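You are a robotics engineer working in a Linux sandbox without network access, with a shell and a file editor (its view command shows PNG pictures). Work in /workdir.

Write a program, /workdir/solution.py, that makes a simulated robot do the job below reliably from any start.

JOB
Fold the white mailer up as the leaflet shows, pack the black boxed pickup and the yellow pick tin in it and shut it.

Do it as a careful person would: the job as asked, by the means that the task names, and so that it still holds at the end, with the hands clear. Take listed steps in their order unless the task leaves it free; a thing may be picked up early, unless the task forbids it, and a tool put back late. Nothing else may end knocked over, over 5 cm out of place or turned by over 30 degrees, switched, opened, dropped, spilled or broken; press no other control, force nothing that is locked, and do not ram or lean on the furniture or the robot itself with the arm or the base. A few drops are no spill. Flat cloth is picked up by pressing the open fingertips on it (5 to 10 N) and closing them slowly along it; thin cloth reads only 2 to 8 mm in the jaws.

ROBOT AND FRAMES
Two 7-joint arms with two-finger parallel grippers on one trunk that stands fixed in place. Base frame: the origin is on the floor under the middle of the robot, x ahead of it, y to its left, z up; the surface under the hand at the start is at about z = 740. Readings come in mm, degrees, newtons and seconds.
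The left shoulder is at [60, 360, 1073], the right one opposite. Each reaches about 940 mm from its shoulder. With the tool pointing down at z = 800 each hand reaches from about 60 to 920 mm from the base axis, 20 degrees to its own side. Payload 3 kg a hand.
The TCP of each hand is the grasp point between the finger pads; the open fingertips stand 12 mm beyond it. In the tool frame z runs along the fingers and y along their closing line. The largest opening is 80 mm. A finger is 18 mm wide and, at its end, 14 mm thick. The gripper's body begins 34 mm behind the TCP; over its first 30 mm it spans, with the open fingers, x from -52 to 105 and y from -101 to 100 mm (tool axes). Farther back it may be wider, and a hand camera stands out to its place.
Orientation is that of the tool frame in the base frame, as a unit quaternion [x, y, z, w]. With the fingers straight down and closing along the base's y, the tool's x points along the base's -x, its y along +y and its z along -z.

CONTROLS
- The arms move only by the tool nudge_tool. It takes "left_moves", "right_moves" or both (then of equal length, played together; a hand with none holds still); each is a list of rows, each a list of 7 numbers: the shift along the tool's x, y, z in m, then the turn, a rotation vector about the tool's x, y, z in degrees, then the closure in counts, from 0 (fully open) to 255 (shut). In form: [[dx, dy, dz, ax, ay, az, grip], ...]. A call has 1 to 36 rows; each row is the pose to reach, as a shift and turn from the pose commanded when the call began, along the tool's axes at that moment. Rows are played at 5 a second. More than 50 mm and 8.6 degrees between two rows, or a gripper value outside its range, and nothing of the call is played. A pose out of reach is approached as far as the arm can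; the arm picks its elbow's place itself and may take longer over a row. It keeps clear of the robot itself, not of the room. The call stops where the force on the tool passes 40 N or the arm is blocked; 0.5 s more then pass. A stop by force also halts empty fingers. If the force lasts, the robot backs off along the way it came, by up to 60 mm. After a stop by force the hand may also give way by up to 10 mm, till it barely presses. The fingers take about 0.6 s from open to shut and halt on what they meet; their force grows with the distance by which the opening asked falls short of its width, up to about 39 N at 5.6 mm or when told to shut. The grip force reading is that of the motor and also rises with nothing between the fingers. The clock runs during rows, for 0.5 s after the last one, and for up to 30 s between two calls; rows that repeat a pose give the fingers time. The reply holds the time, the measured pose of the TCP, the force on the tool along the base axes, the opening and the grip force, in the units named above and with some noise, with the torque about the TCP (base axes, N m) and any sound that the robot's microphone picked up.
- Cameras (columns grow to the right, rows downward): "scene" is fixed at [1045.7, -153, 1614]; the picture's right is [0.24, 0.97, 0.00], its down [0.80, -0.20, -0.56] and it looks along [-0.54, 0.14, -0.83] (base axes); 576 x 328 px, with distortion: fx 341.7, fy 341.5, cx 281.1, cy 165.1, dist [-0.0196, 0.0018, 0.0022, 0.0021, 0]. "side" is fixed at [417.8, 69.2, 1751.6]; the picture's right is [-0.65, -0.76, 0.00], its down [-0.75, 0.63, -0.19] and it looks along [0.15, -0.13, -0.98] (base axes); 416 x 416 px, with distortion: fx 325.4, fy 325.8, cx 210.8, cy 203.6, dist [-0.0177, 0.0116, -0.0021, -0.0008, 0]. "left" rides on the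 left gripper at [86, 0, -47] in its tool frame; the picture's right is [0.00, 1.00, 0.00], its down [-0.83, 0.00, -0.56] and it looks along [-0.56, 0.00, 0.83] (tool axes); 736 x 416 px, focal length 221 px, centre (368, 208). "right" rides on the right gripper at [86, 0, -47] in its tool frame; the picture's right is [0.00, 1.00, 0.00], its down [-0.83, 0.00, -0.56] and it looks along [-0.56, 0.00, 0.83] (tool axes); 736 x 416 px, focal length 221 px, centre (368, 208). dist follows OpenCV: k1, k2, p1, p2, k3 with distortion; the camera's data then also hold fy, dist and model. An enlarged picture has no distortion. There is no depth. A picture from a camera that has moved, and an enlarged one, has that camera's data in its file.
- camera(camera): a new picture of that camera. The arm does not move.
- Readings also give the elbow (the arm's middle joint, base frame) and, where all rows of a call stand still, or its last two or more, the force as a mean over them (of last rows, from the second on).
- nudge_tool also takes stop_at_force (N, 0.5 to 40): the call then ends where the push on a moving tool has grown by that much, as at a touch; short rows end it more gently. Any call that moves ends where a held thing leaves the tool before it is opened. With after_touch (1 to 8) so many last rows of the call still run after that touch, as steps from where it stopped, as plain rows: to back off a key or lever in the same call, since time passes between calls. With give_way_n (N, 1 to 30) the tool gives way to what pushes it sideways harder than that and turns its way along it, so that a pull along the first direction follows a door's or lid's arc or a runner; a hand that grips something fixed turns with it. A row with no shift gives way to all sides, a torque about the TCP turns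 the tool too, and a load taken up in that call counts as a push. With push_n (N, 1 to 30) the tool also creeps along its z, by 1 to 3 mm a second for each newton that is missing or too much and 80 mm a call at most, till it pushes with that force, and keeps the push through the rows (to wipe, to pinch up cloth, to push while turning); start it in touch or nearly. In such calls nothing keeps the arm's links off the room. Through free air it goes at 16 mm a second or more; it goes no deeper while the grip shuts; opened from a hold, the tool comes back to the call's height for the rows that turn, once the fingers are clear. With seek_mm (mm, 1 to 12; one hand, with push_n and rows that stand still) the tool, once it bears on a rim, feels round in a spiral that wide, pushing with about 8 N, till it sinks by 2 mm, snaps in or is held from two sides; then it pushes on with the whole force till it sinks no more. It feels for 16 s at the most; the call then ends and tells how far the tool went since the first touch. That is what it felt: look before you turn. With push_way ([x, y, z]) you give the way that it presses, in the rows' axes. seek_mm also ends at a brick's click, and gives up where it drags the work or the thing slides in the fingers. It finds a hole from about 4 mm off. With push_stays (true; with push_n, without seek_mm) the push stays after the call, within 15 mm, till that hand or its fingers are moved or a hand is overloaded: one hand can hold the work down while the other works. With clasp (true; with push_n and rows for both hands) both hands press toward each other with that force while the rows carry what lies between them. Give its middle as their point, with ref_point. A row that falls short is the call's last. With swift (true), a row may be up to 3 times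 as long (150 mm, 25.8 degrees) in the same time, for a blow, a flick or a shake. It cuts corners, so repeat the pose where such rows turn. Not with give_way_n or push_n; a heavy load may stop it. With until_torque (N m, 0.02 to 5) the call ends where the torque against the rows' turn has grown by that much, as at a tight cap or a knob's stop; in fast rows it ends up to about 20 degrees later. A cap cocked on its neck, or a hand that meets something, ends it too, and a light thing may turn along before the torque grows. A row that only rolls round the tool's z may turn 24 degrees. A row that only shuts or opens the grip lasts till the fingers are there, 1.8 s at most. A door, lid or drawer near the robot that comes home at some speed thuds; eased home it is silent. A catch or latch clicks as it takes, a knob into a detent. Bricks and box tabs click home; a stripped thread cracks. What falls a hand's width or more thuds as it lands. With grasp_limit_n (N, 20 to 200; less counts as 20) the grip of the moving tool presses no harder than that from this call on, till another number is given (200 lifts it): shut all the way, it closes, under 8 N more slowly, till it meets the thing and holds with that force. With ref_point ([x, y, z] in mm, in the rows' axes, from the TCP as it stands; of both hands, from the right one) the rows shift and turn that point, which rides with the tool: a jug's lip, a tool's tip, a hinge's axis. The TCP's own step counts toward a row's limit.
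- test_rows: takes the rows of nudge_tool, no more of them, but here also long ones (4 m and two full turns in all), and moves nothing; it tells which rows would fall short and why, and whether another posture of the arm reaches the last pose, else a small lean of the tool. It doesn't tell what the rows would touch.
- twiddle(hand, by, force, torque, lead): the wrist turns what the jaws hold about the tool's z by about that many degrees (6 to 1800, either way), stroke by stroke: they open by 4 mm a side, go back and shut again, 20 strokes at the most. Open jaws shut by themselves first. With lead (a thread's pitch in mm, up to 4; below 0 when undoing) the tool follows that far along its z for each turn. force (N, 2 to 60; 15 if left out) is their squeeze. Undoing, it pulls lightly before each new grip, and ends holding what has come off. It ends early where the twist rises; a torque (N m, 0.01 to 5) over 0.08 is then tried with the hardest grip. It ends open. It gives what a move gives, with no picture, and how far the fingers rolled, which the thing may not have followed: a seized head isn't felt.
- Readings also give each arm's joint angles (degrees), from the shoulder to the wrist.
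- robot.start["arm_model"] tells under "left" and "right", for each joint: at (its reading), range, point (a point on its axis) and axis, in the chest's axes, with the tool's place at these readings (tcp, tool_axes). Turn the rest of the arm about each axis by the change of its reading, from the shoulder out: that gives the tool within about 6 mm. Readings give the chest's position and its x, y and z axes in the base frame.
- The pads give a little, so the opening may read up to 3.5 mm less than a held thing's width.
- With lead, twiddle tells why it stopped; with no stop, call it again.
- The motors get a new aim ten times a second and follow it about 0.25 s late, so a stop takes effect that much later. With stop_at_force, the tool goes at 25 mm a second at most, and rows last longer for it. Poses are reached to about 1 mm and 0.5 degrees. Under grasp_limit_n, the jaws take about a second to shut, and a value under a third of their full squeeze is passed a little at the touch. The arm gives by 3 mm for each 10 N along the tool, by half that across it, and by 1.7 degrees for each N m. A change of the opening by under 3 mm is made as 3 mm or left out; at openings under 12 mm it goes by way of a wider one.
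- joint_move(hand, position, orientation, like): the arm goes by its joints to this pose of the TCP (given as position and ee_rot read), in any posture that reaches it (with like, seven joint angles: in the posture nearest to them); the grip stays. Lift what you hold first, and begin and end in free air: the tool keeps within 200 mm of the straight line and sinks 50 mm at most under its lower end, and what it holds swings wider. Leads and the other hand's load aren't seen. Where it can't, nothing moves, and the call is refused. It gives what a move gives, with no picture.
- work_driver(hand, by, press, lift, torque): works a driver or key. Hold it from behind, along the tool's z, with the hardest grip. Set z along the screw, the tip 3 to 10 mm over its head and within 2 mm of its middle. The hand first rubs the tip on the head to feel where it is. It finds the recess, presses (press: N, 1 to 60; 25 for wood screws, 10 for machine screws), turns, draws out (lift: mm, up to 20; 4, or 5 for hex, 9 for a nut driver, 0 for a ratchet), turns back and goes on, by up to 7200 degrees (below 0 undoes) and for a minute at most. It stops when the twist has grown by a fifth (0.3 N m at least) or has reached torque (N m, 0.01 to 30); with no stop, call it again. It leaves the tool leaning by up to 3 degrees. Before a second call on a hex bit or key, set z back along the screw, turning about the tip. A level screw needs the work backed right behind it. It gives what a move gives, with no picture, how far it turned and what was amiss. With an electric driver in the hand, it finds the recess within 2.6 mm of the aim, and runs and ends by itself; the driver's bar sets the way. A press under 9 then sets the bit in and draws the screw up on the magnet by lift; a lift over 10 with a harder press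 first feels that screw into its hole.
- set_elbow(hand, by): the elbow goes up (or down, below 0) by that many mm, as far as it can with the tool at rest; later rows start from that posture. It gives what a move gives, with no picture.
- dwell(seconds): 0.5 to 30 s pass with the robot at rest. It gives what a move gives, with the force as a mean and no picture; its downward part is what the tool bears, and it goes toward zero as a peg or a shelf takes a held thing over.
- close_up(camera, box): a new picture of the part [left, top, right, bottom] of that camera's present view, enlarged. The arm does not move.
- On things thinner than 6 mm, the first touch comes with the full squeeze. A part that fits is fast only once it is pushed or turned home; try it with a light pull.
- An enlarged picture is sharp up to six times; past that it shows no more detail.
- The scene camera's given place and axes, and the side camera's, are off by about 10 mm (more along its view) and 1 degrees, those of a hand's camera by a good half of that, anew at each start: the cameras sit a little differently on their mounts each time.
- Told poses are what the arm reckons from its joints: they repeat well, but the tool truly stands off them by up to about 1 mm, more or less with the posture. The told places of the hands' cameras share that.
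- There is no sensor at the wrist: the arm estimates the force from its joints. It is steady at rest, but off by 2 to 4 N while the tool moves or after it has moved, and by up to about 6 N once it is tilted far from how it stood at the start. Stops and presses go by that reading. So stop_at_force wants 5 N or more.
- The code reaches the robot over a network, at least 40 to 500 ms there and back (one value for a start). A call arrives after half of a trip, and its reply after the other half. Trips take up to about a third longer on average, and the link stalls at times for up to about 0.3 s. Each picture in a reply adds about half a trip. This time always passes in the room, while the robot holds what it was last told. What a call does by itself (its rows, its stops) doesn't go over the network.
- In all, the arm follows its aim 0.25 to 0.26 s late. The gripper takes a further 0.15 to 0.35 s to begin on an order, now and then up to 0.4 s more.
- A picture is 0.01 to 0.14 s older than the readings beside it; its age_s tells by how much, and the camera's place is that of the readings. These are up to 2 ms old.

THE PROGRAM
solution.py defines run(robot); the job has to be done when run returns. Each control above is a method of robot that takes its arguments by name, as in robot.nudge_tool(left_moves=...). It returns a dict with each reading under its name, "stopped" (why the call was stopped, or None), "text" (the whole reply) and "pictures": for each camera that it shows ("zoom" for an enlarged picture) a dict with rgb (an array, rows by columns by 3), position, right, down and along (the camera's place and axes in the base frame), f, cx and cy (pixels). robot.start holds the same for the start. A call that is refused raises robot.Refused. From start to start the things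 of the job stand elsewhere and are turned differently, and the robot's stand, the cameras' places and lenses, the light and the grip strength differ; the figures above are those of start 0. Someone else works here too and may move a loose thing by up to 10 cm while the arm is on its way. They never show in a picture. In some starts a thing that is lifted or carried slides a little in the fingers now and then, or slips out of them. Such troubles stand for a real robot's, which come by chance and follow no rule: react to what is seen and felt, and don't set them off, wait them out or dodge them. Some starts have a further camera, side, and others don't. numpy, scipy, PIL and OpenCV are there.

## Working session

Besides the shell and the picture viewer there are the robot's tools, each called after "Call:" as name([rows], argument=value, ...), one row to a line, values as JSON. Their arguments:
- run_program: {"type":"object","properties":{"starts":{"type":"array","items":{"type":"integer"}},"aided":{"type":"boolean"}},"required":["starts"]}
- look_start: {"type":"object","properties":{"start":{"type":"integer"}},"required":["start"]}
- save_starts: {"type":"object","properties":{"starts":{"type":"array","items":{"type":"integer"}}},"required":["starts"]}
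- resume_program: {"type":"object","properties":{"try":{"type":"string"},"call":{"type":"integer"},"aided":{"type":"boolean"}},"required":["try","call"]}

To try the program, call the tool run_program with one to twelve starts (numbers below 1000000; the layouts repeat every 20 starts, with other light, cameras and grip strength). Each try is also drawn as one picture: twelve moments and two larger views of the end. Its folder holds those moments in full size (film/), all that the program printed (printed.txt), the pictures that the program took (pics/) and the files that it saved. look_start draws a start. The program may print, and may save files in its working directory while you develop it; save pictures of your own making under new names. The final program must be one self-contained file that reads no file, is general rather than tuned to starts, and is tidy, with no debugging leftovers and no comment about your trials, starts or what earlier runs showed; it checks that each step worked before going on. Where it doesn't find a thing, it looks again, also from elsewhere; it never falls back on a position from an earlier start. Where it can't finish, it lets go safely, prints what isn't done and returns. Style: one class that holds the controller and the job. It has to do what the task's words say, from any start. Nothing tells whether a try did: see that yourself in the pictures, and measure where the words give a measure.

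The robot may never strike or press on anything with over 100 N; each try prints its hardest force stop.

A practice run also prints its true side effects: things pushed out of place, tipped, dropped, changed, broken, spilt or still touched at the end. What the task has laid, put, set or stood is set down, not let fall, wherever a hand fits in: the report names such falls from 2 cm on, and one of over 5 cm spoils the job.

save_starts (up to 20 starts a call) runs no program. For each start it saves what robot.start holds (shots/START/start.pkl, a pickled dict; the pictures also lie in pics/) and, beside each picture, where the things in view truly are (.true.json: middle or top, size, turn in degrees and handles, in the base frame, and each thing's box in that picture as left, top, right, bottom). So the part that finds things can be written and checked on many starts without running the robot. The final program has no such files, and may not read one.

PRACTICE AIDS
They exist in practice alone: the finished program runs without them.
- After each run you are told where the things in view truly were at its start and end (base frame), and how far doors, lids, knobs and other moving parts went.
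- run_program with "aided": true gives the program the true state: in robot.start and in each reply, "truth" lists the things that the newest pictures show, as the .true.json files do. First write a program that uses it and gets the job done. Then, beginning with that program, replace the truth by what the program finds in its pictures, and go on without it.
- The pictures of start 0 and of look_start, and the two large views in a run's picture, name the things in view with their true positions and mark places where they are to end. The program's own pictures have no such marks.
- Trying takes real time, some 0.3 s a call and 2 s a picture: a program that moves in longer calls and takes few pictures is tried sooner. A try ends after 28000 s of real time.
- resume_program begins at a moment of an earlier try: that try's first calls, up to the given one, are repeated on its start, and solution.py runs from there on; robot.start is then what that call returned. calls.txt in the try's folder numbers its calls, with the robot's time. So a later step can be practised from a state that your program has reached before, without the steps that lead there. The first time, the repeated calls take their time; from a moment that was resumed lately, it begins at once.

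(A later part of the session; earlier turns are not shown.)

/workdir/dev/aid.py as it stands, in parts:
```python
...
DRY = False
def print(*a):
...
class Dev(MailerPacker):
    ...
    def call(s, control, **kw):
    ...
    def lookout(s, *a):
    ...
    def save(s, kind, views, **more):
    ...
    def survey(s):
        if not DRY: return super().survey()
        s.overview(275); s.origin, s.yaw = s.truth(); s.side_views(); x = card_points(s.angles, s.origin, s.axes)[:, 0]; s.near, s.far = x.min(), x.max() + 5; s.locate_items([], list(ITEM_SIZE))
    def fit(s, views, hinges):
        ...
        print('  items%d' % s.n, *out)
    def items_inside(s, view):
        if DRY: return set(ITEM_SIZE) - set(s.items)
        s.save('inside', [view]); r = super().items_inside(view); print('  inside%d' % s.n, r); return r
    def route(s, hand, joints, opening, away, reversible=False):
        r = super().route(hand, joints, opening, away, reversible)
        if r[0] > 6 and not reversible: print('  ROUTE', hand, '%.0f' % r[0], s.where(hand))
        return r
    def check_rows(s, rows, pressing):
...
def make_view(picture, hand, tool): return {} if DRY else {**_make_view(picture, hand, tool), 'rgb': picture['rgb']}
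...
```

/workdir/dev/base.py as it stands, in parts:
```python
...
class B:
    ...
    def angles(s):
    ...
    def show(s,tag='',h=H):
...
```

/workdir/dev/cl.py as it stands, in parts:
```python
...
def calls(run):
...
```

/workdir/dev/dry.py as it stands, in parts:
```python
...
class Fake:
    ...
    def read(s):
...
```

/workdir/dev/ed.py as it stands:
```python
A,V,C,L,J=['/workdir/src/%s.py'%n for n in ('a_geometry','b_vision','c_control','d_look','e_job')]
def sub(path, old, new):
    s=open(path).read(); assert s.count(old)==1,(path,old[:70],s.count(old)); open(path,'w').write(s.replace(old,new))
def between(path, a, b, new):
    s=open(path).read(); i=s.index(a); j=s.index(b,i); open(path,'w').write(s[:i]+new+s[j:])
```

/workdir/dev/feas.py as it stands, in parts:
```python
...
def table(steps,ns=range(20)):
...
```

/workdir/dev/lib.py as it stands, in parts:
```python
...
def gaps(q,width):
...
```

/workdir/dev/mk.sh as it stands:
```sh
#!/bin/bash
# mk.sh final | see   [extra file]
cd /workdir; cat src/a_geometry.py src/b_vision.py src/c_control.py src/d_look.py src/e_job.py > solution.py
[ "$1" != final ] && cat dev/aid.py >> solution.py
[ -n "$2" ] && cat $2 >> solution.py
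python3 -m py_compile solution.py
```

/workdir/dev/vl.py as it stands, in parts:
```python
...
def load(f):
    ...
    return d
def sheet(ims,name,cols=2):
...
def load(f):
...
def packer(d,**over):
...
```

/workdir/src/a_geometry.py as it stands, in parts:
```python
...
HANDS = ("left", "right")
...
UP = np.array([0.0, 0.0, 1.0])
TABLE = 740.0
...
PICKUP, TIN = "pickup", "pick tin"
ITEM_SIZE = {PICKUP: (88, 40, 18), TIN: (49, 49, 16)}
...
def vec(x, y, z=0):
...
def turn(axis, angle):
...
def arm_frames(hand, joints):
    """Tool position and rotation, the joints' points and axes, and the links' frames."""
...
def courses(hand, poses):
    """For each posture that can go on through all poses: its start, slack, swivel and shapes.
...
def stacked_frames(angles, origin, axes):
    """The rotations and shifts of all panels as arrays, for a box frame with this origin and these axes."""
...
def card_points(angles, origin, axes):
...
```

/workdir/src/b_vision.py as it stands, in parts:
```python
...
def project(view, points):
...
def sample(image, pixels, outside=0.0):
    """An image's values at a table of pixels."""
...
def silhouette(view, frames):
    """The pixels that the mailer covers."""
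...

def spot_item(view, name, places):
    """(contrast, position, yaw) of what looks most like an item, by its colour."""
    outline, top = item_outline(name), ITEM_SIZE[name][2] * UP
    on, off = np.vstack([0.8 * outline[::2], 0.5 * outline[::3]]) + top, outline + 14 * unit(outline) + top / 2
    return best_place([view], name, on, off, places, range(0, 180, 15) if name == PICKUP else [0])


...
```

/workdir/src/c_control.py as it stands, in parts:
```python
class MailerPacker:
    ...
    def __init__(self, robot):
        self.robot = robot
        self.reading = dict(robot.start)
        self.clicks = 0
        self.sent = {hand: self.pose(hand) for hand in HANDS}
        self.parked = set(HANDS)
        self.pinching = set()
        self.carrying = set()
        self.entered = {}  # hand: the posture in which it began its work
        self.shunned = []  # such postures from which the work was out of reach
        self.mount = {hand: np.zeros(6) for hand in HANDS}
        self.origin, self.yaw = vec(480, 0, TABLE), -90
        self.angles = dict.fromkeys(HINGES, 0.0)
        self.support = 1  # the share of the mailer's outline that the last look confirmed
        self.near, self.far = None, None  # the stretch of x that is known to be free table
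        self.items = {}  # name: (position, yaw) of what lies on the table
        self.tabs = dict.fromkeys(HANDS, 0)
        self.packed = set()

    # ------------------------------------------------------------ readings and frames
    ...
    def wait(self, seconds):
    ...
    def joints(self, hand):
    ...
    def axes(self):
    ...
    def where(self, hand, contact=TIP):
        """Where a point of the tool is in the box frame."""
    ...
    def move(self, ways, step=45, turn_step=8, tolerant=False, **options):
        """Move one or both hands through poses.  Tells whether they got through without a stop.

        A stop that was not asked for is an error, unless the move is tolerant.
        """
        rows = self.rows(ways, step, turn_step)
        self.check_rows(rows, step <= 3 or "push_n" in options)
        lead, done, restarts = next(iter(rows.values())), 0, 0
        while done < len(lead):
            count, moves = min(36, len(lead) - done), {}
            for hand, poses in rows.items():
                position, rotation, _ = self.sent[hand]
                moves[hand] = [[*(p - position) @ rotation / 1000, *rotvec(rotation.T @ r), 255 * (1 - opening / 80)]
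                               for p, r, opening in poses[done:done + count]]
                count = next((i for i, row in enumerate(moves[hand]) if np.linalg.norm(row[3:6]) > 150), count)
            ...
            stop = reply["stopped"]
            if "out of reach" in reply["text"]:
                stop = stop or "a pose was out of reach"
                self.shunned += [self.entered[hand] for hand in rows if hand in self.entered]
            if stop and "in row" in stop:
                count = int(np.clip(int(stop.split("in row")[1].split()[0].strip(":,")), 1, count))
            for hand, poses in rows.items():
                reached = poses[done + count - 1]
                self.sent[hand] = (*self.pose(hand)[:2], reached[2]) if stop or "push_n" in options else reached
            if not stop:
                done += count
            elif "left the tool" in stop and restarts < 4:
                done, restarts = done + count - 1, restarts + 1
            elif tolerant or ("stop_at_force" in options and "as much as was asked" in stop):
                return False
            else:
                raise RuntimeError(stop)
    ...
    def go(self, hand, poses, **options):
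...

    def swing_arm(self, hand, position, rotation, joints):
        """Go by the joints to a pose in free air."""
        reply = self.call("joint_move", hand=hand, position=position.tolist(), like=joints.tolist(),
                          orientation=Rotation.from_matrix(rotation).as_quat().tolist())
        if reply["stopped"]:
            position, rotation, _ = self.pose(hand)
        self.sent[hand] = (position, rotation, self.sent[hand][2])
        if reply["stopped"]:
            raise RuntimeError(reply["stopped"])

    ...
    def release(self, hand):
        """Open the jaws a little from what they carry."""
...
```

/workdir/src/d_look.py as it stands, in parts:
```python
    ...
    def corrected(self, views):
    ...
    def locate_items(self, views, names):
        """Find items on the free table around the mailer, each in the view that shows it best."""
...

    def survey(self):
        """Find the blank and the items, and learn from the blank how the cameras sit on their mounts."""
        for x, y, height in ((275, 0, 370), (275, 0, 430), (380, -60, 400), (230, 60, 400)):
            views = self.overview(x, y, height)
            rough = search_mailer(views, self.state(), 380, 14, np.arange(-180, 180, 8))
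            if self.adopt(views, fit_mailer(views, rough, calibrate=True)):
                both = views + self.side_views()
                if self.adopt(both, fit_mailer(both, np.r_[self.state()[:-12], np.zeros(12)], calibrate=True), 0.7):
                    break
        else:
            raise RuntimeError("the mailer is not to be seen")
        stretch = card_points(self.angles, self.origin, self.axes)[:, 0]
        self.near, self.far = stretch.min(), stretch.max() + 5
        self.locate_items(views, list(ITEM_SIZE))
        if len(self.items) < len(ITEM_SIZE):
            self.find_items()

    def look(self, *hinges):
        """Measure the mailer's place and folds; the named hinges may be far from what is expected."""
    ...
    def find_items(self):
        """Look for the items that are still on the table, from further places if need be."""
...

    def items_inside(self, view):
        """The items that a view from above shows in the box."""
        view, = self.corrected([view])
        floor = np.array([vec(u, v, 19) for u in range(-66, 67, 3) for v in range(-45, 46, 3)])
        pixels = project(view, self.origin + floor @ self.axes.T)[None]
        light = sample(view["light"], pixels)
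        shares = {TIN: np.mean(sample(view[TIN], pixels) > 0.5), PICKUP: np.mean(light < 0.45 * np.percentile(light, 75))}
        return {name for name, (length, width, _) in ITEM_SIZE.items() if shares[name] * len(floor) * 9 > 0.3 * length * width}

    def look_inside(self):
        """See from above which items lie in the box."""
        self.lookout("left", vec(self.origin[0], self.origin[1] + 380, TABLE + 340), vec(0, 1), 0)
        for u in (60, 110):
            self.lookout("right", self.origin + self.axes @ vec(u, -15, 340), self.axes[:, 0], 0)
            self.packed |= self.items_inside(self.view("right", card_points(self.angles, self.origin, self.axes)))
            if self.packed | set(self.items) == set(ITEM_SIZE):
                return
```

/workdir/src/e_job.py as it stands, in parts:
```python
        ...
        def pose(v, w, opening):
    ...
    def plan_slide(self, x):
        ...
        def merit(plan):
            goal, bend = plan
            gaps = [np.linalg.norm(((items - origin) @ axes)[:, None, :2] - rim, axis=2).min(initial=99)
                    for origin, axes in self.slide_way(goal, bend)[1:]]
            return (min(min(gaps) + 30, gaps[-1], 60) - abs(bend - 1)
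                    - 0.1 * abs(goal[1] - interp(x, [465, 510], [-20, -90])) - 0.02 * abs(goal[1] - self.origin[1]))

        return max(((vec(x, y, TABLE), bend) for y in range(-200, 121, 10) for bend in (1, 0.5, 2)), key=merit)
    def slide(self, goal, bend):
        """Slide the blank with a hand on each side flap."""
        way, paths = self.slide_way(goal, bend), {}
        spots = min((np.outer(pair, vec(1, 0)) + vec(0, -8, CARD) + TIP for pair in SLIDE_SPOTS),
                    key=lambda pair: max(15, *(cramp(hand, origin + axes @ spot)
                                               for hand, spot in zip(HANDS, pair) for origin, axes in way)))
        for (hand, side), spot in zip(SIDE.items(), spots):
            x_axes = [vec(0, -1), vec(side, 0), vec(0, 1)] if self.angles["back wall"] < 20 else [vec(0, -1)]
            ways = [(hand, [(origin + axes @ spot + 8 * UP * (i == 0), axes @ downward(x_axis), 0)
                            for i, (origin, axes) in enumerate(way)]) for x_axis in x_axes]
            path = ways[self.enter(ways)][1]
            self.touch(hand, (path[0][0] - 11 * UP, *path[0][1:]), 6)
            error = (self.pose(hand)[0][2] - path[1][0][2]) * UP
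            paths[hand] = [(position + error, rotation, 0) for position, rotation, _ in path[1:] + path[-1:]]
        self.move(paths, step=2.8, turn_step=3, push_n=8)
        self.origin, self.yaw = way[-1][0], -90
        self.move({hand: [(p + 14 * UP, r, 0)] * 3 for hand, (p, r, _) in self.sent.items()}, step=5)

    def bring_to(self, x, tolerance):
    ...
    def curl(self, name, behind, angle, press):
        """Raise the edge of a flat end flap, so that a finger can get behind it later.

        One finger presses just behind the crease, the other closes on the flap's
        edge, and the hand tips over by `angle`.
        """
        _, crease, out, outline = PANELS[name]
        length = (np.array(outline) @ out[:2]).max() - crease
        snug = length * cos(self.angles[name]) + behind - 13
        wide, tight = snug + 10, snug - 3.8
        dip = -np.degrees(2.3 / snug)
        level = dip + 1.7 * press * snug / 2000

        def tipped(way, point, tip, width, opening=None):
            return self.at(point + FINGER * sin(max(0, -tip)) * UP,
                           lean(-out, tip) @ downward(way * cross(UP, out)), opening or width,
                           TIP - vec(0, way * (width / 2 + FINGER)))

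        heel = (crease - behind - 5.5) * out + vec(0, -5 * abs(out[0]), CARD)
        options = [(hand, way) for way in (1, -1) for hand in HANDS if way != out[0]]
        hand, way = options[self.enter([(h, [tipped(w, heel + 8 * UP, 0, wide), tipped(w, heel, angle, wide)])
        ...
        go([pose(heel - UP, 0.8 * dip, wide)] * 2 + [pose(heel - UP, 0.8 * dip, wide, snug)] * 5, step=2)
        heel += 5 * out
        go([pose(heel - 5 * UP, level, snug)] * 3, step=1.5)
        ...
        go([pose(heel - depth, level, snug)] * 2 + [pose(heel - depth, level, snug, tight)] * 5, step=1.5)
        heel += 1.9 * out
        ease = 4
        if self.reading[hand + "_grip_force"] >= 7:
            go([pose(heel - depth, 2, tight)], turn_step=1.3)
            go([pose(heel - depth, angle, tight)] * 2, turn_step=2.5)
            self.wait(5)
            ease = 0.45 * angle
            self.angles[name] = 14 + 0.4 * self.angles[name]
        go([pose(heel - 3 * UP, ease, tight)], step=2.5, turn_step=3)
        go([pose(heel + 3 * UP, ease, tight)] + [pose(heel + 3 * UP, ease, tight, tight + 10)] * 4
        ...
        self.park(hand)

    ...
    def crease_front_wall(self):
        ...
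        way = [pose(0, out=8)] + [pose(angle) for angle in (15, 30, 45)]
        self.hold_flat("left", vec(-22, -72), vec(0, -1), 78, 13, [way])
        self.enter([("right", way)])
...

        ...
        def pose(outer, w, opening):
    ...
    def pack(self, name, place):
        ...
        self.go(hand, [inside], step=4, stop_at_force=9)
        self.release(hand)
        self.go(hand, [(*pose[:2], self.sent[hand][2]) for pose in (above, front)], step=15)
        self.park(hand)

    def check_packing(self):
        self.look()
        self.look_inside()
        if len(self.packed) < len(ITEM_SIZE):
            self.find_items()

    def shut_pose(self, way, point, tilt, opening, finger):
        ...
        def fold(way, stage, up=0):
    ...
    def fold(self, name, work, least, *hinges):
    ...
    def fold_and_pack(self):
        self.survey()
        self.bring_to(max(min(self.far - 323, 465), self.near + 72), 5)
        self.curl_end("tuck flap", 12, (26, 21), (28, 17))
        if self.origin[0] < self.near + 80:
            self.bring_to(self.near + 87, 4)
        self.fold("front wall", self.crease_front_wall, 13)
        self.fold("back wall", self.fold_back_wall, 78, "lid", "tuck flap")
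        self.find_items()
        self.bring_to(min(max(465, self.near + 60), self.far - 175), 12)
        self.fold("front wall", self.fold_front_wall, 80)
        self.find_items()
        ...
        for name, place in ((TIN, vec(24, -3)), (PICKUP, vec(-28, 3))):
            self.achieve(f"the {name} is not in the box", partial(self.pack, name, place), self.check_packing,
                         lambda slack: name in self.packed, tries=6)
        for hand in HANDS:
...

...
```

```bash
cd /workdir && cat dev/vl.py; cat > /tmp/st.py <<'E'
exec(open('dev/vl.py').read())
ims=[]
for run in sys.argv[1:]:
    d=load(f'runs/{run}/look003.pkl'); b=packer(d); V=b.corrected(d['views']); b.locate_items(d['views'],list(ITEM_SIZE))
    frames=stacked_frames(b.angles,b.origin,b.axes)
    xs=np.arange(120,900,2.); ys=b.origin[1]+np.arange(-330,331,2.)
    P=np.dstack([*np.meshgrid(xs,ys,indexing='ij'),np.full((len(xs),len(ys)),TABLE)])
    for v in V:
        px=project(v,P); rgb=sample(v['rgb'],px); ok=sample(v['clear'],px)==1
        ims.append(np.where(ok[...,None],rgb,0).astype(np.uint8))
    print(run,b.near,b.far)
n=len(ims); cv2.imwrite('/tmp/a.png',np.vstack([np.hstack(ims[i:i+4]) for i in range(0,n,4)])[...,::-1])
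E
python3 /tmp/st.py 097_start21 097_start24 097_start29 097_start32 097_start33 097_start34
```

```text
"helpers to load looks"
import sys,os,pickle,glob,numpy as np,cv2,time
os.chdir('/workdir'); np.set_printoptions(precision=1,suppress=True,linewidth=170)
G={}; exec(''.join(open(f'src/{n}.py').read() for n in 'a_geometry b_vision c_control d_look e_job'.split()),G); globals().update({k:v for k,v in G.items() if k[0]!='_'})
def load(f):
    d=pickle.load(open(f,'rb'))
    for v in d['views']: v['rgb']=cv2.imdecode(v['png'],1)
    return d
def sheet(ims,name,cols=2):
    ims=list(ims)+[ims[0]*0]*(-len(ims)%cols)
    cv2.imwrite(name,np.vstack([np.hstack(ims[i:i+cols]) for i in range(0,len(ims),cols)])[...,::-1])
_load=load
def load(f):
    d=_load(f)
    for i,v in enumerate(d['views']):
        w=make_view({'position':v['position'],'right':v['axes'][0],'down':v['axes'][1],'along':v['axes'][2],'f':v['f'],'cx':v['centre'][0],'cy':v['centre'][1],'rgb':v['rgb']},v['hand'],v['tool']); w['rgb']=v['rgb']; d['views'][i]=w
    return d
def packer(d,**over):
    b=MailerPacker.__new__(MailerPacker); b.__dict__.update(pickle.loads(pickle.dumps(d['state']))); b.__dict__.update(over); return b
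def draw(b,v,scale=1):
    v=b.corrected([v])[0]; im=cv2.resize(v['rgb'],None,fx=scale,fy=scale,interpolation=cv2.INTER_CUBIC); m=edge_marks(v,stacked_frames(b.angles,b.origin,b.axes),2)
    for p,o,r in zip(m[2],m[4],m[5].max(1)): cv2.circle(im,tuple(np.round((p+.5)*scale-.5).astype(int).tolist()),1,(255,0,0) if r<.15 else (0,200,0) if o else (0,80,255),-1)
    return im
def short(k): return k if k == 'lid' else ''.join(w[0] for w in k.split()).upper()
097_start21 288.00034327814694 682.713653289195
097_start24 181.90216843486746 597.8338244854974
097_start29 419.5380304922071 830.1009614604951
097_start32 208.49553864504796 605.7366054095897
097_start33 239.93593869306372 656.1770581834481
097_start34 255.8741031994503 663.0974678687722
```

View /tmp/a.png

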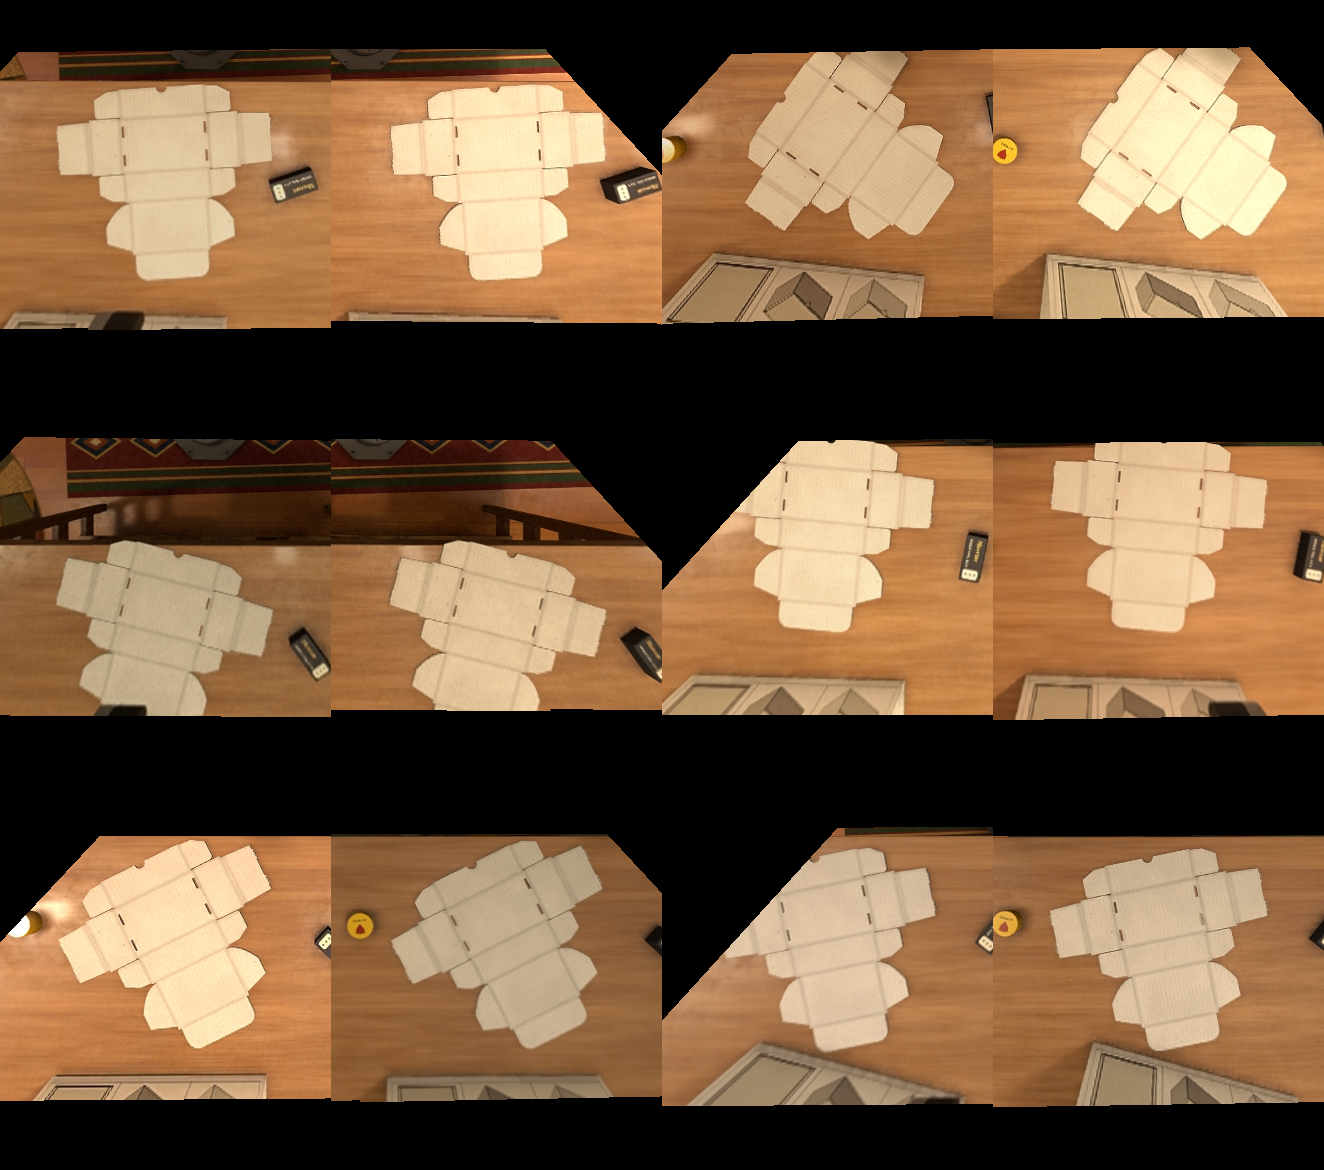

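```bash
cd /workdir && cat > /tmp/wd.py <<'E'
exec(open('dev/vl.py').read())
import json
ims=[]
for n in range(20):
    st=pickle.load(open(f'shots/{n}/start.pkl','rb')); T={}
    for f in glob.glob(f'shots/{n}/pics/*.true.json'):
        j=json.load(open(f)); 
        for t in (j if isinstance(j,list) else j.get('things',j.get('truth',[]))): T[t['name']]=t
    m=T['white mailer']; c=vec(*m['centre'][:2],TABLE)
    card=card_points({},c,turn(UP,m['yaw']))
    xs=np.arange(100,620,2.); ys=c[1]+np.arange(-450,451,6.)
    P=np.dstack([*np.meshgrid(xs,ys,indexing='ij'),np.full((len(xs),len(ys)),TABLE)]); es=[]
    for h in HANDS:
        R=Rotation.from_quat(st[h+'_ee_rot']).as_matrix(); v=make_view(st['pictures'][h],h,R); px=project(v,P)
        rgb=np.log(sample(st['pictures'][h]['rgb'].astype(np.float32),px)+8); ok=sample(v['clear'],px)==1
        g=np.abs(rgb[6:]-rgb[:-6]).max(2); ok=ok[6:]&ok[:-6]
        sc=((g>0.25)&ok).sum(1)/np.maximum(ok.sum(1),30); x=xs[3:-3]
        k=np.flatnonzero((sc>0.6)&(x<c[0]-40)); es.append(x[k].max()-6 if len(k) else None)
    L=T.get('mailer leaflet'); foot=None
    if L:
        ax=turn(UP,L['yaw']); foot=[(vec(*L['centre'][:2])+ax@vec(s*210,-96))[:2].round() for s in (-1,1)]
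    print(n,c[:2],m['yaw'],'card %.0f..%.0f'%(card[:,0].min(),card[:,0].max()),'edge',es,'foot',foot)
E
python3 /tmp/wd.py
```

```text
0 [512.  15.] -53.0 card 348..761 edge [None, None] foot None
1 [405.  94.] -86.0 card 287..677 edge [None, None] foot None
2 [485. -51.] -118.0 card 337..748 edge [None, None] foot None
3 [376. -20.] -103.0 card 246..650 edge [None, None] foot [array([636., 119.]), array([ 716., -293.])]
4 [379.   7.] -36.0 card 182..593 edge [None, None] foot [array([669., 200.]), array([ 618., -217.])]
5 [566.  23.] -38.0 card 372..783 edge [None, None] foot None
6 [446. -60.] -70.0 card 306..717 edge [None, None] foot None
7 [ 429. -197.] -81.0 card 304..703 edge [np.float64(278.0), None] foot None
8 [393. -78.] -94.0 card 275..665 edge [None, None] foot None
9 [553.  79.] -104.0 card 421..826 edge [np.float64(430.0), None] foot None
10 [365. -65.] -88.0 card 250..636 edge [None, None] foot [array([647.,  93.]), array([ 633., -327.])]
11 [396. -25.] -103.0 card 266..670 edge [None, None] foot [array([740., 138.]), array([ 674., -276.])]
12 [ 326. -136.] -96.0 card 206..599 edge [None, None] foot [array([697.,  17.]), array([ 683., -403.])]
13 [387. -48.] -63.0 card 240..651 edge [None, None] foot [array([707., 154.]), array([ 707., -266.])]
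14 [ 383. -221.] -79.0 card 255..657 edge [None, None] foot None
15 [457.   7.] -136.0 card 274..685 edge [None, None] foot None
16 [ 385. -114.] -100.0 card 259..659 edge [None, None] foot None
17 [438.  10.] -70.0 card 298..709 edge [None, None] foot None
18 [327. -69.] -102.0 card 198..601 edge [None, None] foot [array([622., 119.]), array([ 665., -299.])]
19 [ 363. -113.] -58.0 card 211..620 edge [None, None] foot None
```

```bash
cd /workdir && tail -8 runs/097_start24/calls.txt | cut -c1-330; python3 - <<'E'
import sys; sys.path.insert(0,'/workdir/dev')
from cl import *
C=calls('097_start24')
for c in C[-4:]:
    r=c['reply']; print(c['n'],c['control'],{k:np.round(v,1) if not isinstance(v,str) else v for k,v in c['kw'].items() if 'moves' not in k})
    for h in ('left','right'): print('   ',h,r[h+'_position'],r[h+'_ee_rot'],r[h+'_joint angles'])
E
```

```text
415 1127.7 s nudge_tool
416 1134.9 s nudge_tool
417 1143.4 s dwell
418 1145.6 s nudge_tool
419 1148.2 s nudge_tool
420 1149.8 s nudge_tool
421 1151.7 s nudge_tool
422 1154.6 s nudge_tool
419 nudge_tool {}
    left [537.9, 297.1, 859.9] [-0.016, 1.0, -0.001, 0.001] [-72.3, 50.8, 77.3, 135.5, -66.9, 55.1, 53.1]
    right [360.2, -72.1, 785.7] [0.717, -0.697, 0.001, 0.0] [-11.6, 26.7, 45.1, 147.1, -55.7, 22.8, -8.0]
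420 nudge_tool {}
    left [537.7, 296.6, 859.7] [-0.016, 1.0, 0.0, 0.002] [-72.2, 50.7, 77.3, 135.5, -67.0, 55.1, 53.3]
    right [360.2, -72.1, 780.7] [0.717, -0.697, 0.001, 0.0] [-10.5, 27.5, 43.7, 146.7, -57.0, 22.5, -7.0]
421 nudge_tool {}
    left [537.7, 296.6, 859.8] [-0.015, 1.0, 0.0, 0.002] [-72.2, 50.7, 77.3, 135.5, -67.0, 55.1, 53.3]
    right [359.4, -72.5, 825.7] [0.717, -0.697, 0.001, 0.0] [-21.8, 19.7, 57.8, 150.3, -42.8, 25.0, -17.3]
422 nudge_tool {}
    left [537.8, 296.6, 859.8] [-0.016, 1.0, 0.0, 0.002] [-72.2, 50.7, 77.3, 135.5, -67.0, 55.0, 53.3]
    right [538.0, -303.7, 860.7] [0.716, -0.698, 0.001, -0.001] [-60.1, 25.9, 63.0, 138.8, -41.4, 36.0, -55.7]
```

```bash
cd /workdir && cat > /tmp/ins.py <<'E'
exec(open('dev/vl.py').read())
ims=[]
for f in sys.argv[1:]:
    d=load(f'runs/{f}.pkl'); b=packer(d); v=b.corrected(d['views'])[0]
    us,vs=np.meshgrid(np.arange(-110,111,.5),np.arange(80,-81,-.5)); P=np.dstack([us,vs,19+0*us])@b.axes.T+b.origin; px=project(v,P)
    a=sample(v['rgb'],px); cv2.rectangle(a,(88,70),(352,250),(0,255,0)); ims+=[a]+[np.dstack([np.clip(sample(v[k],px)*s,0,255).astype(np.uint8)]*3) for k,s in (('light',160),(PICKUP,255))]
    print(f,b.items_inside(d['views'][0]))
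sheet(ims,'/tmp/a.png',3)
E
python3 /tmp/ins.py 097_start21/look036
```

```text
097_start21/look036 {'pickup', 'pick tin'}
```

View /tmp/a.png

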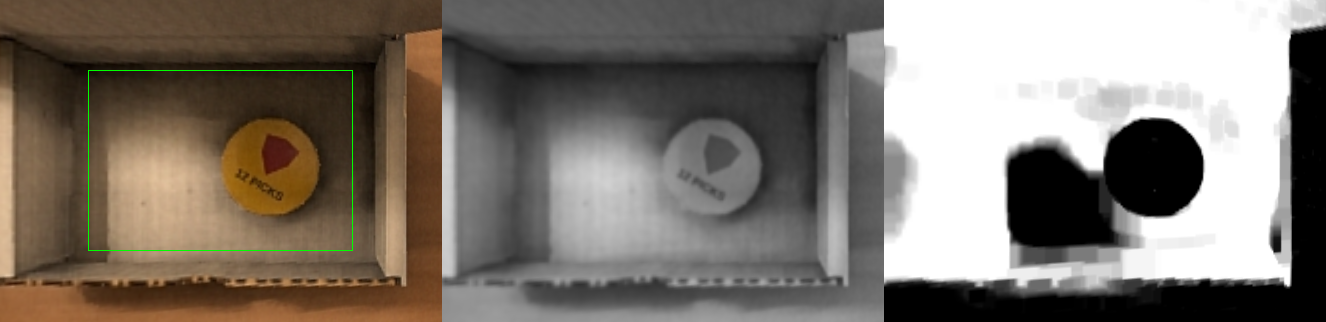

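```bash
cd /workdir && cp -r src /tmp/src_097 && PYTHONPATH=dev python3 - <<'E'
from ed import *
# slide
sub(J,'''            error = (self.pose(hand)[0][2] - path[1][0][2]) * UP
            paths[hand] = [(position + error, rotation, 0) for position, rotation, _ in path[1:] + path[-1:]]
        self.move(paths, step=2.8, turn_step=3, push_n=8)
''','''            paths[hand] = path
        for index in range(len(way)):
            self.move({hand: [(vec(*path[index][0][:2], self.pose(hand)[0][2] - 2.4), *path[index][1:])]
                       for hand, path in paths.items()}, step=2.8 if index else 1.2, turn_step=3)
''')
sub(C,'''self.check_rows(rows, step <= 3 or "push_n" in options)''','''self.check_rows(rows, step <= 3)''')
sub(C,''' if stop or "push_n" in options else reached''',''' if stop else reached''')
# curl
sub(J,'wide, tight = snug + 10, snug - 3.8','wide, tight = snug + 16, snug - 4.3')
sub(J,'heel = (crease - behind - 5.5) * out','heel = (crease - behind - 10.5) * out')
sub(J,'heel += 5 * out','heel += 8 * out')
sub(J,'''        heel += 1.9 * out
        ease = 4
        if self.reading[hand + "_grip_force"] >= 7:
            go([pose(heel - depth, 2, tight)], turn_step=1.3)
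            go([pose(heel - depth, angle, tight)] * 2, turn_step=2.5)
            self.wait(5)
            ease = 0.45 * angle
            self.angles[name] = 14 + 0.4 * self.angles[name]
''','''        heel += 2.1 * out
        go([pose(heel - depth, 2, tight)], turn_step=1.3)
        go([pose(heel - depth, angle, tight)] * 2, turn_step=2.5)
        self.wait(5)
        self.angles[name], ease = 14 + 0.4 * self.angles[name], 0.45 * angle
''')
# crease + places
sub(J,'vec(-22, -72), vec(0, -1), 78, 13','vec(-22, -69), vec(0, -1), 78, 13')
sub(J,'''        self.bring_to(max(min(self.far - 323, 465), self.near + 72), 5)
''','''        self.bring_to(min(self.far - 323, max(465, self.near + 105)), 5)
''')
sub(J,'''        if self.origin[0] < self.near + 80:
            self.bring_to(self.near + 87, 4)
''','''        if self.origin[0] < min(self.near + 95, self.far - 309):
            self.bring_to(min(self.near + 103, self.far - 303), 4)
''')
sub(J,'max(465, self.near + 60), self.far - 175','max(465, self.near + 70), self.far - 175')
# joint move
sub(C,'''    def swing_arm(self, hand, position, rotation, joints):
        """Go by the joints to a pose in free air."""
        reply = self.call("joint_move", hand=hand, position=position.tolist(), like=joints.tolist(),
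                          orientation=Rotation.from_matrix(rotation).as_quat().tolist())
''','''    def swing_arm(self, hand, position, rotation, joints, detours=2):
        """Go by the joints to a pose in free air; where that is refused, by way of a higher pose half way there."""
        try:
            reply = self.call("joint_move", hand=hand, position=position.tolist(), like=joints.tolist(),
                              orientation=Rotation.from_matrix(rotation).as_quat().tolist())
        except RuntimeError:
            if not detours:
                raise
            halfway = (self.joints(hand) + joints) / 2
            middle = (self.sent[hand][0] + position) / 2
            middle = vec(max(middle[0], 450), middle[1], max(middle[2], TABLE + 300))
            self.swing_arm(hand, middle, arm_frames(hand, halfway)[1], halfway, detours - 1)
            return self.swing_arm(hand, position, rotation, joints, detours - 1)
''')
# free stretch
sub(V,'def spot_item(','''def sharp_places(views, frames, places):
    """Which of some rows of places beside the mailer are in view, and which lie on a sharp edge across x in every view."""
    seen, smooth = [], []
    for view in views:
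        covered = cv2.dilate(silhouette(view, frames).astype(np.uint8), np.ones((11, 11)))
        ends = [project(view, places + vec(shift, 0)) for shift in (-6, 6)]
        light, card = ([sample(view[key], pixels) for pixels in ends] for key in ("light", "card"))
        seen.append(np.all([sample(view["clear"] - covered, pixels) == 1 for pixels in ends], 0))
        smooth.append(seen[-1] & (np.abs(light[0] - light[1]) < 0.1 * (light[0] + light[1]))
                      & (np.abs(card[0] - card[1]) < 0.4))
    return np.any(seen, 0), np.any(seen, 0) & ~np.any(smooth, 0)


def spot_item(''')
sub(L,'''    def survey(self):''','''    def measure_table(self):
        """Find the table's near edge, and the first thing beyond the blank."""
        xs = np.arange(self.near - 30, self.far + 160, 2)
        places = np.array([[vec(x, self.origin[1] + y, TABLE) for y in range(-300, 301, 4)] for x in xs])
        seen, sharp = sharp_places(self.corrected([self.view(hand) for hand in HANDS]),
                                   stacked_frames(self.angles, self.origin, self.axes), places)
        for position, _ in self.items.values():
            seen &= np.linalg.norm(places - position, axis=2) > 80
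        seen, sharp = seen.sum(1), (sharp & seen).sum(1)
        edge = xs[(sharp > np.maximum(0.5 * seen, 20)) & (xs < self.near + 60)]
        things = xs[((sharp > 5) | (seen < 50)) & (xs > self.far - 30)]
        self.near = edge[-1] - 6 if len(edge) else self.near
        self.far = things[0] + 4 if len(things) else xs[-1]

    def survey(self):''')
sub(L,'''        self.locate_items(views, list(ITEM_SIZE))
        if len(self.items) < len(ITEM_SIZE):
            self.find_items()
''','''        self.locate_items(views, list(ITEM_SIZE))
        self.measure_table()
        if len(self.items) < len(ITEM_SIZE):
            self.find_items()
''')
between(L,'    def items_inside(self, view):','\n\n\n' if False else '    def look_inside','''    def shows_inside(self, view, name):
        """Whether a view from above shows an item in the box: the tin by its colour, the pickup by its print."""
        view, = self.corrected([view])
        floor = np.array([[vec(u, v, 19) for u in range(-70, 71)] for v in range(-47, 48)])
        pixels = project(view, self.origin + floor @ self.axes.T)
        light, yellow = sample(view["light"], pixels), sample(view[TIN], pixels) > 0.5
        tin = cv2.morphologyEx(yellow.astype(np.uint8), cv2.MORPH_OPEN, np.ones((7, 7)))
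        if name == TIN:
            return tin.sum() > 400
        inked = light < 0.45 * cv2.dilate(light, np.ones((7, 7)))
        return np.sum(inked & ~(cv2.dilate(tin, np.ones((21, 21))) > 0)) > 250

''')
s=open(L).read(); i=s.index('    def look_inside'); open(L,'w').write(s[:i]+'''    def lies_inside(self, name):
        """Look into the box from above, and from a second place if the item does not show."""
        self.lookout("left", vec(self.origin[0], self.origin[1] + 380, TABLE + 340), vec(0, 1), 0)
        for u in (60, 110):
            self.lookout("right", self.origin + self.axes @ vec(u, -15, 340), self.axes[:, 0], 0)
            if self.shows_inside(self.view("right", card_points(self.angles, self.origin, self.axes)), name):
                return True
        return False

''')
sub(J,'''    def check_packing(self):
        self.look()
        self.look_inside()
        if len(self.packed) < len(ITEM_SIZE):
            self.find_items()
''','''    def check_packing(self, name):
        """An item counts as packed if it shows in the box, and was either let go there or is gone from the table."""
        self.look()
        if name not in self.delivered:
            self.find_items()
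        if name not in self.items and self.lies_inside(name):
            self.packed.add(name)
        self.delivered.discard(name)
        self.find_items()
''')
sub(J,'''        self.release(hand)
        self.go(hand, [(*pose[:2]''','''        self.delivered.add(name)
        self.release(hand)
        self.go(hand, [(*pose[:2]''')
sub(J,'''partial(self.pack, name, place), self.check_packing,
                         lambda slack''','''partial(self.pack, name, place),
                         partial(self.check_packing, name), lambda slack''')
sub(C,'''        self.packed = set()
''','''        self.delivered, self.packed = set(), set()
''')
D='/workdir/dev/aid.py'
between(D,'    def items_inside(s, view):','    def route(','''    def shows_inside(s, view, name):
        if DRY: return True
        s.save('inside', [view]); r = super().shows_inside(view, name); print('  inside%d' % s.n, name, r); return r
    def measure_table(s):
        was = s.near, s.far; s.save('table', [s.view(h) for h in HANDS]); super().measure_table(); t = s.T.get('mailer leaflet')
        print('  table %.0f..%.0f (card %.0f..%.0f)' % (s.near, s.far, *was), t and [(vec(*t['centre'][:2]) + turn(UP, t['yaw']) @ vec(k * 210, -96))[:2] for k in (-1, 1)])
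''')
E
sed -n 1,60p dev/dry.py; cat dev/dryall.sh
```

```text
"fake robot: python3 dev/dry.py [starts]; runs solution.py (mk.sh truth) kinematically"
import sys,os,pickle,json,glob,time,numpy as np
os.chdir('/workdir'); G={}; exec(open('solution.py').read(),G); G['DRY']=True; Rot=G['Rotation']; H=G['HANDS']; fk=G['arm_frames']; track=G['track']
class Fake:
    class Refused(Exception): pass
    def __init__(s,n):
        d=pickle.load(open(f'shots/{n}/start.pkl','rb')); s.q={h:np.array(d[h+'_joint angles']) for h in H}; s.w={h:80 for h in H}; s.g={h:0 for h in H}; s.t=0; s.n=0; s.P=d['pictures']; s.item=0
        s.cmd={h:fk(h,s.q[h])[:2] for h in H}
        s.start={**s.read(),'pictures':s.P,'truth':[t for f in glob.glob(f'shots/{n}/pics/*.true.json') for t in json.load(open(f))['things']]}
    def read(s):
        r={'time':s.t,'stopped':None,'text':'','pictures':{**s.P,'zoom':s.P['left']}}; s.n+=1
        for h in H:
            p,R=fk(h,s.q[h])[:2]; r.update({h+'_position':p,h+'_ee_rot':Rot.from_matrix(R).as_quat(),h+'_force':[0,0,0],h+'_width':max(s.w[h],s.item),h+'_joint angles':s.q[h],h+'_grip_force':s.g[h]})
        return r
    def nudge_tool(s,**kw):
        if 'grasp_limit_n' in kw: s.item=0 if kw['grasp_limit_n']>100 else [s.w[h]-27 for h in H if h+'_moves' in kw][0]
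        for h in H:
            p0,R0=s.cmd[h]; w0=s.w[h]
            for r in kw.get(h+'_moves',[]):
                s.cmd[h]=(p0+R0@np.array(r[:3])*1000,R0@Rot.from_rotvec(r[3:6],degrees=True).as_matrix()); s.q[h]=track(h,s.q[h],*s.cmd[h]); s.w[h]=80*(1-r[6]/255); s.t+=.2
            s.g[h]=10*(3<w0-s.w[h]<5)
            if np.linalg.norm(fk(h,s.q[h])[0]-s.cmd[h][0])>3: G['print']('  UNREACHED',h)
        s.t+=.7; return s.read()
    def joint_move(s,hand,position,orientation,like):
        s.cmd[hand]=(np.array(position),Rot.from_quat(orientation).as_matrix()); s.q[hand]=track(hand,np.array(like),*s.cmd[hand]); s.t+=3; return s.read()
    def dwell(s,seconds): s.t+=seconds; return s.read()
    def camera(s,**k): return s.read()
    close_up=camera
for n in map(int,sys.argv[1:] or range(20)):
    out=[]; G['print']=lambda *a:out.append(' '.join(str(x) for x in a)); f=Fake(n); t=time.process_time()
    G['run'](f)
    if 'ALL' not in os.environ: out=[x.strip() for x in out if x[0]!='#' and x[:3]!='END' or 'slide' in x]
    print(n,'t=%.0f calls=%d cpu=%.0f'%(f.t,f.n,time.process_time()-t),*['\n   '+x[:130] for x in out[:int(os.environ.get('N',10))]],flush=True)
cd /workdir; sh dev/mk.sh see && (N=${N:-8} timeout 560 python3 dev/dry.py 0 1 2 3 4 5 6 7 8 9 > /tmp/d1.txt & N=${N:-8} timeout 560 python3 dev/dry.py 10 11 12 13 14 15 16 17 18 19 > /tmp/d2.txt; wait; cat /tmp/d1.txt /tmp/d2.txt | grep -v '#.* slide' | awk '/^[0-9]/{printf "\n%s %s",$1,$4;next}{$1=$1;printf " |%s",$0}')
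```

```bash
cd /workdir && PYTHONPATH=dev python3 - <<'E'
from ed import *
sub('/workdir/dev/aid.py',"s.near, s.far = x.min(), x.max() + 5; s.locate_items","import os; s.near, s.far = x.min() + 8, x.max() + float(os.environ.get('FAR', 5)); s.locate_items")
E
FAR=70 sh dev/dryall.sh
```

```text
0 cpu=7 |Interrupted: the move would hit the table |Interrupted: the move would hit the table |Interrupted: the move would hit the table |Interrupted: the move would hit the table
1 cpu=7 |Interrupted: the move would hit the table |Interrupted: the move would hit the table |Interrupted: the move would hit the table |Interrupted: the move would hit the table
2 cpu=8 |Interrupted: the move would hit the table |Interrupted: the move would hit the table |Interrupted: the move would hit the table |Interrupted: the move would hit the table
3 cpu=9 |Interrupted: the move would hit the table |Interrupted: the move would hit the table |Interrupted: the move would hit the table |Interrupted: the move would hit the table
4 cpu=9 |Interrupted: the move would hit the table |Interrupted: the move would hit the table |Interrupted: the move would hit the table |Interrupted: the move would hit the table
5 cpu=7 |Interrupted: the move would hit the table |Interrupted: the move would hit the table |Interrupted: the move would hit the table |Interrupted: the move would hit the table
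6 cpu=7 |Interrupted: the move would hit the table |Interrupted: the move would hit the table |Interrupted: the move would hit the table |Interrupted: the move would hit the table
7 cpu=7 |Interrupted: the move would hit the table |Interrupted: the move would hit the table |Interrupted: the move would hit the table |Interrupted: the move would hit the table
8 cpu=8 |Interrupted: the move would hit the table |Interrupted: the move would hit the table |Interrupted: the move would hit the table |Interrupted: the move would hit the table
9 cpu=6 |Interrupted: the move would hit the table |Interrupted: the move would hit the table |Interrupted: the move would hit the table |Interrupted: the move would hit the table
10 cpu=9 |Interrupted: the move would hit the table |Interrupted: the move would hit the table |Interrupted: the move would hit the table |Interrupted: the move would hit the table
11 cpu=8 |Interrupted: the move would hit the table |Interrupted: the move would hit the table |Interrupted: the move would hit the table |Interrupted: the move would hit the table
12 cpu=9 |Interrupted: the move would hit the table |Interrupted: the move would hit the table |Interrupted: the move would hit the table |Interrupted: the move would hit the table
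13 cpu=8 |Interrupted: the move would hit the table |Interrupted: the move would hit the table |Interrupted: the move would hit the table |Interrupted: the move would hit the table
14 cpu=8 |Interrupted: the move would hit the table |Interrupted: the move would hit the table |Interrupted: the move would hit the table |Interrupted: the move would hit the table
15 cpu=9 |Interrupted: the move would hit the table |Interrupted: the move would hit the table |Interrupted: the move would hit the table |Interrupted: the move would hit the table
16 cpu=8 |Interrupted: the move would hit the table |Interrupted: the move would hit the table |Interrupted: the move would hit the table |Interrupted: the move would hit the table
17 cpu=8 |Interrupted: the move would hit the table |Interrupted: the move would hit the table |Interrupted: the move would hit the table |Interrupted: the move would hit the table
18 cpu=8 |Interrupted: the move would hit the table |Interrupted: the move would hit the table |Interrupted: the move would hit the table |Interrupted: the move would hit the table
19 cpu=7 |Interrupted: the move would hit the table |Interrupted: the move would hit the table |Interrupted: the move would hit the table |Interrupted: the move would hit the table
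```

```bash
cd /workdir && PYTHONPATH=dev python3 - <<'E'
from ed import *
sub('/workdir/dev/dry.py',"p,R=fk(h,s.q[h])[:2]; r.update","p,R=fk(h,s.q[h])[:2]; p[2]=max(p[2],754.5 if R[2,2]<-.999 else 0); r.update")
E
FAR=70 sh dev/dryall.sh
```

```text
0 cpu=15
1 cpu=17
2 cpu=16
3 cpu=19
4 cpu=18
5 cpu=17
6 cpu=17
7 cpu=19
8 cpu=18
9 cpu=2 |Interrupted: no arm gets there |Interrupted: no arm gets there |Interrupted: no arm gets there |Interrupted: no arm gets there |Not done: the front wall is not folded; the mailer is not packed and shut.
10 cpu=18
11 cpu=18 |ROUTE right 11 [ 30. -55. 81.] |TIGHT fold_wing right fore 200 joint -2 leaflet 151 item 200
12 cpu=19
13 cpu=19
14 cpu=20
15 cpu=18
16 cpu=20
17 cpu=18
18 cpu=18
19 cpu=17
```

```bash
cd /workdir && python3 - <<'E'
exec(open('dev/vl.py').read())
d=load('runs/097_start29/look011.pkl'); b=packer(d); b.yaw=-90; b.angles['tuck flap']=18
for y in (-20,-60,-90,-120,-160):
    out=[]
    for x in range(490,561,10):
        b.origin=vec(x,y,TABLE); pose=partial(b.swing_pose,'front wall',20)
        way=[pose(0,out=8)]+[pose(a) for a in (15,30,45)]
        c=courses('right',way); out.append('%d:%s'%(x,'%.0f/J4=%.0f'%max((k[1],k[0][3]) for k in c) if c else '-'))
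    print(y,*out)
E
```

```text
-20 490:18/J4=53 500:10/J4=45 510:- 520:- 530:- 540:- 550:- 560:-
-60 490:27/J4=62 500:22/J4=57 510:15/J4=50 520:7/J4=42 530:- 540:- 550:- 560:-
-90 490:32/J4=67 500:27/J4=62 510:22/J4=57 520:16/J4=51 530:7/J4=42 540:- 550:- 560:-
-120 490:34/J4=71 500:32/J4=67 510:27/J4=62 520:22/J4=57 530:15/J4=50 540:6/J4=41 550:- 560:-
-160 490:35/J4=75 500:34/J4=72 510:32/J4=67 520:28/J4=63 530:22/J4=57 540:16/J4=51 550:7/J4=42 560:-
```

```bash
cd /workdir && PYTHONPATH=dev python3 - <<'E'
from ed import *
sub(J,'''        self.bring_to(min(self.far - 323, max(465, self.near + 105)), 5)
''','''        supported = min(self.near + 100, 519, self.far - 303)  # with the front wall on the table and the lid in reach
        self.bring_to(min(max(supported, 465), self.far - 323), 5)
''')
sub(J,'''        if self.origin[0] < min(self.near + 95, self.far - 309):
            self.bring_to(min(self.near + 103, self.far - 303), 4)
''','''        if self.origin[0] < supported - 6:
            self.bring_to(supported, 3)
''')
sub(J,'interp(x, [465, 510], [-20, -90])','interp(x, [465, 520], [-20, -130])')
E
sh dev/mk.sh see; ALL=1 N=4 python3 dev/dry.py 9 5 10; FAR=70 python3 dev/dry.py 9
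```

```text
9 t=337 calls=156 cpu=3 
   #12 slide [508.4 -90. ] 
   #36 curl tuck flap 
   #53 curl tuck flap 
   #70 slide [519. -70.]
5 t=1276 calls=530 cpu=16 
   #12 slide [464.7 -20. ] 
   #36 curl tuck flap 
   #53 curl tuck flap 
   #70 slide [480.4 -40. ]
10 t=1255 calls=530 cpu=20 
   #12 slide [318.4 -50. ] 
   #36 curl tuck flap 
   #53 curl tuck flap 
   #70 slide [338.4 -60. ]
9 t=287 calls=132 cpu=3 
   #12 slide [519. -60.] 
   Interrupted: no arm gets there 
   Interrupted: no arm gets there 
   Interrupted: no arm gets there 
   Interrupted: no arm gets there 
   Not done: the back wall is not folded; the mailer is not packed and shut.
```

```bash
cd /workdir && PYTHONPATH=dev python3 - <<'E'
from ed import *
sub(J,'''            return (min(min(gaps) + 30, gaps[-1], 60) - abs(bend - 1)
                    - 0.1 * abs(goal[1] - interp(x, [465, 520], [-20, -130])) - 0.02 * abs(goal[1] - self.origin[1]))
''','''            beyond_reach = max(0, goal[1] - interp(x, [420, 465, 520], [120, 10, -90]))
            return (min(min(gaps) + 30, gaps[-1], 60) - abs(bend - 1) - 2 * beyond_reach
                    - 0.1 * abs(goal[1] + 20) - 0.02 * abs(goal[1] - self.origin[1]))
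''')
sub(J,'''        self.fold("back wall", self.fold_back_wall, 78, "lid", "tuck flap")
        self.find_items()
        self.bring_to(min(max(465, self.near + 70), self.far - 175), 12)
''','''        handy = min(max(465, self.near + 68), self.far - 175)
        if self.origin[0] > handy + 12:
            self.bring_to(handy, 6)
        self.fold("back wall", self.fold_back_wall, 78, "lid", "tuck flap")
        self.find_items()
        self.bring_to(handy, 12)
''')
E
sh dev/mk.sh see; ALL=1 N=40 python3 dev/dry.py 9 | grep -v 'ear\|curl'; FAR=70 python3 dev/dry.py 9 0 5
```

```text
9 t=1253 calls=530 cpu=16 
   #12 slide [508.4 -70. ] 
   #70 slide [519. -90.] 
   #94 crease_front_wall 
   #115 slide [497.1 -50. ] 
   #139 fold_back_wall 
   #169 fold_front_wall 
   #346 roll_wall left 
   #378 roll_wall right 
   #416 pack pick tin 
   #446 pack pickup 
   #470 fold_wing left 
   #490 fold_wing right 
   #510 shut 
   END 1253 s cpu 17
9 t=1208 calls=506 cpu=15 
   #12 slide [519. -90.] 
   #91 slide [497.1 -50. ]
0 t=1166 calls=482 cpu=16 
   #12 slide [465. -20.]
5 t=1224 calls=506 cpu=18 
   #12 slide [480.4 -20. ] 
   #91 slide [465. -20.]
```

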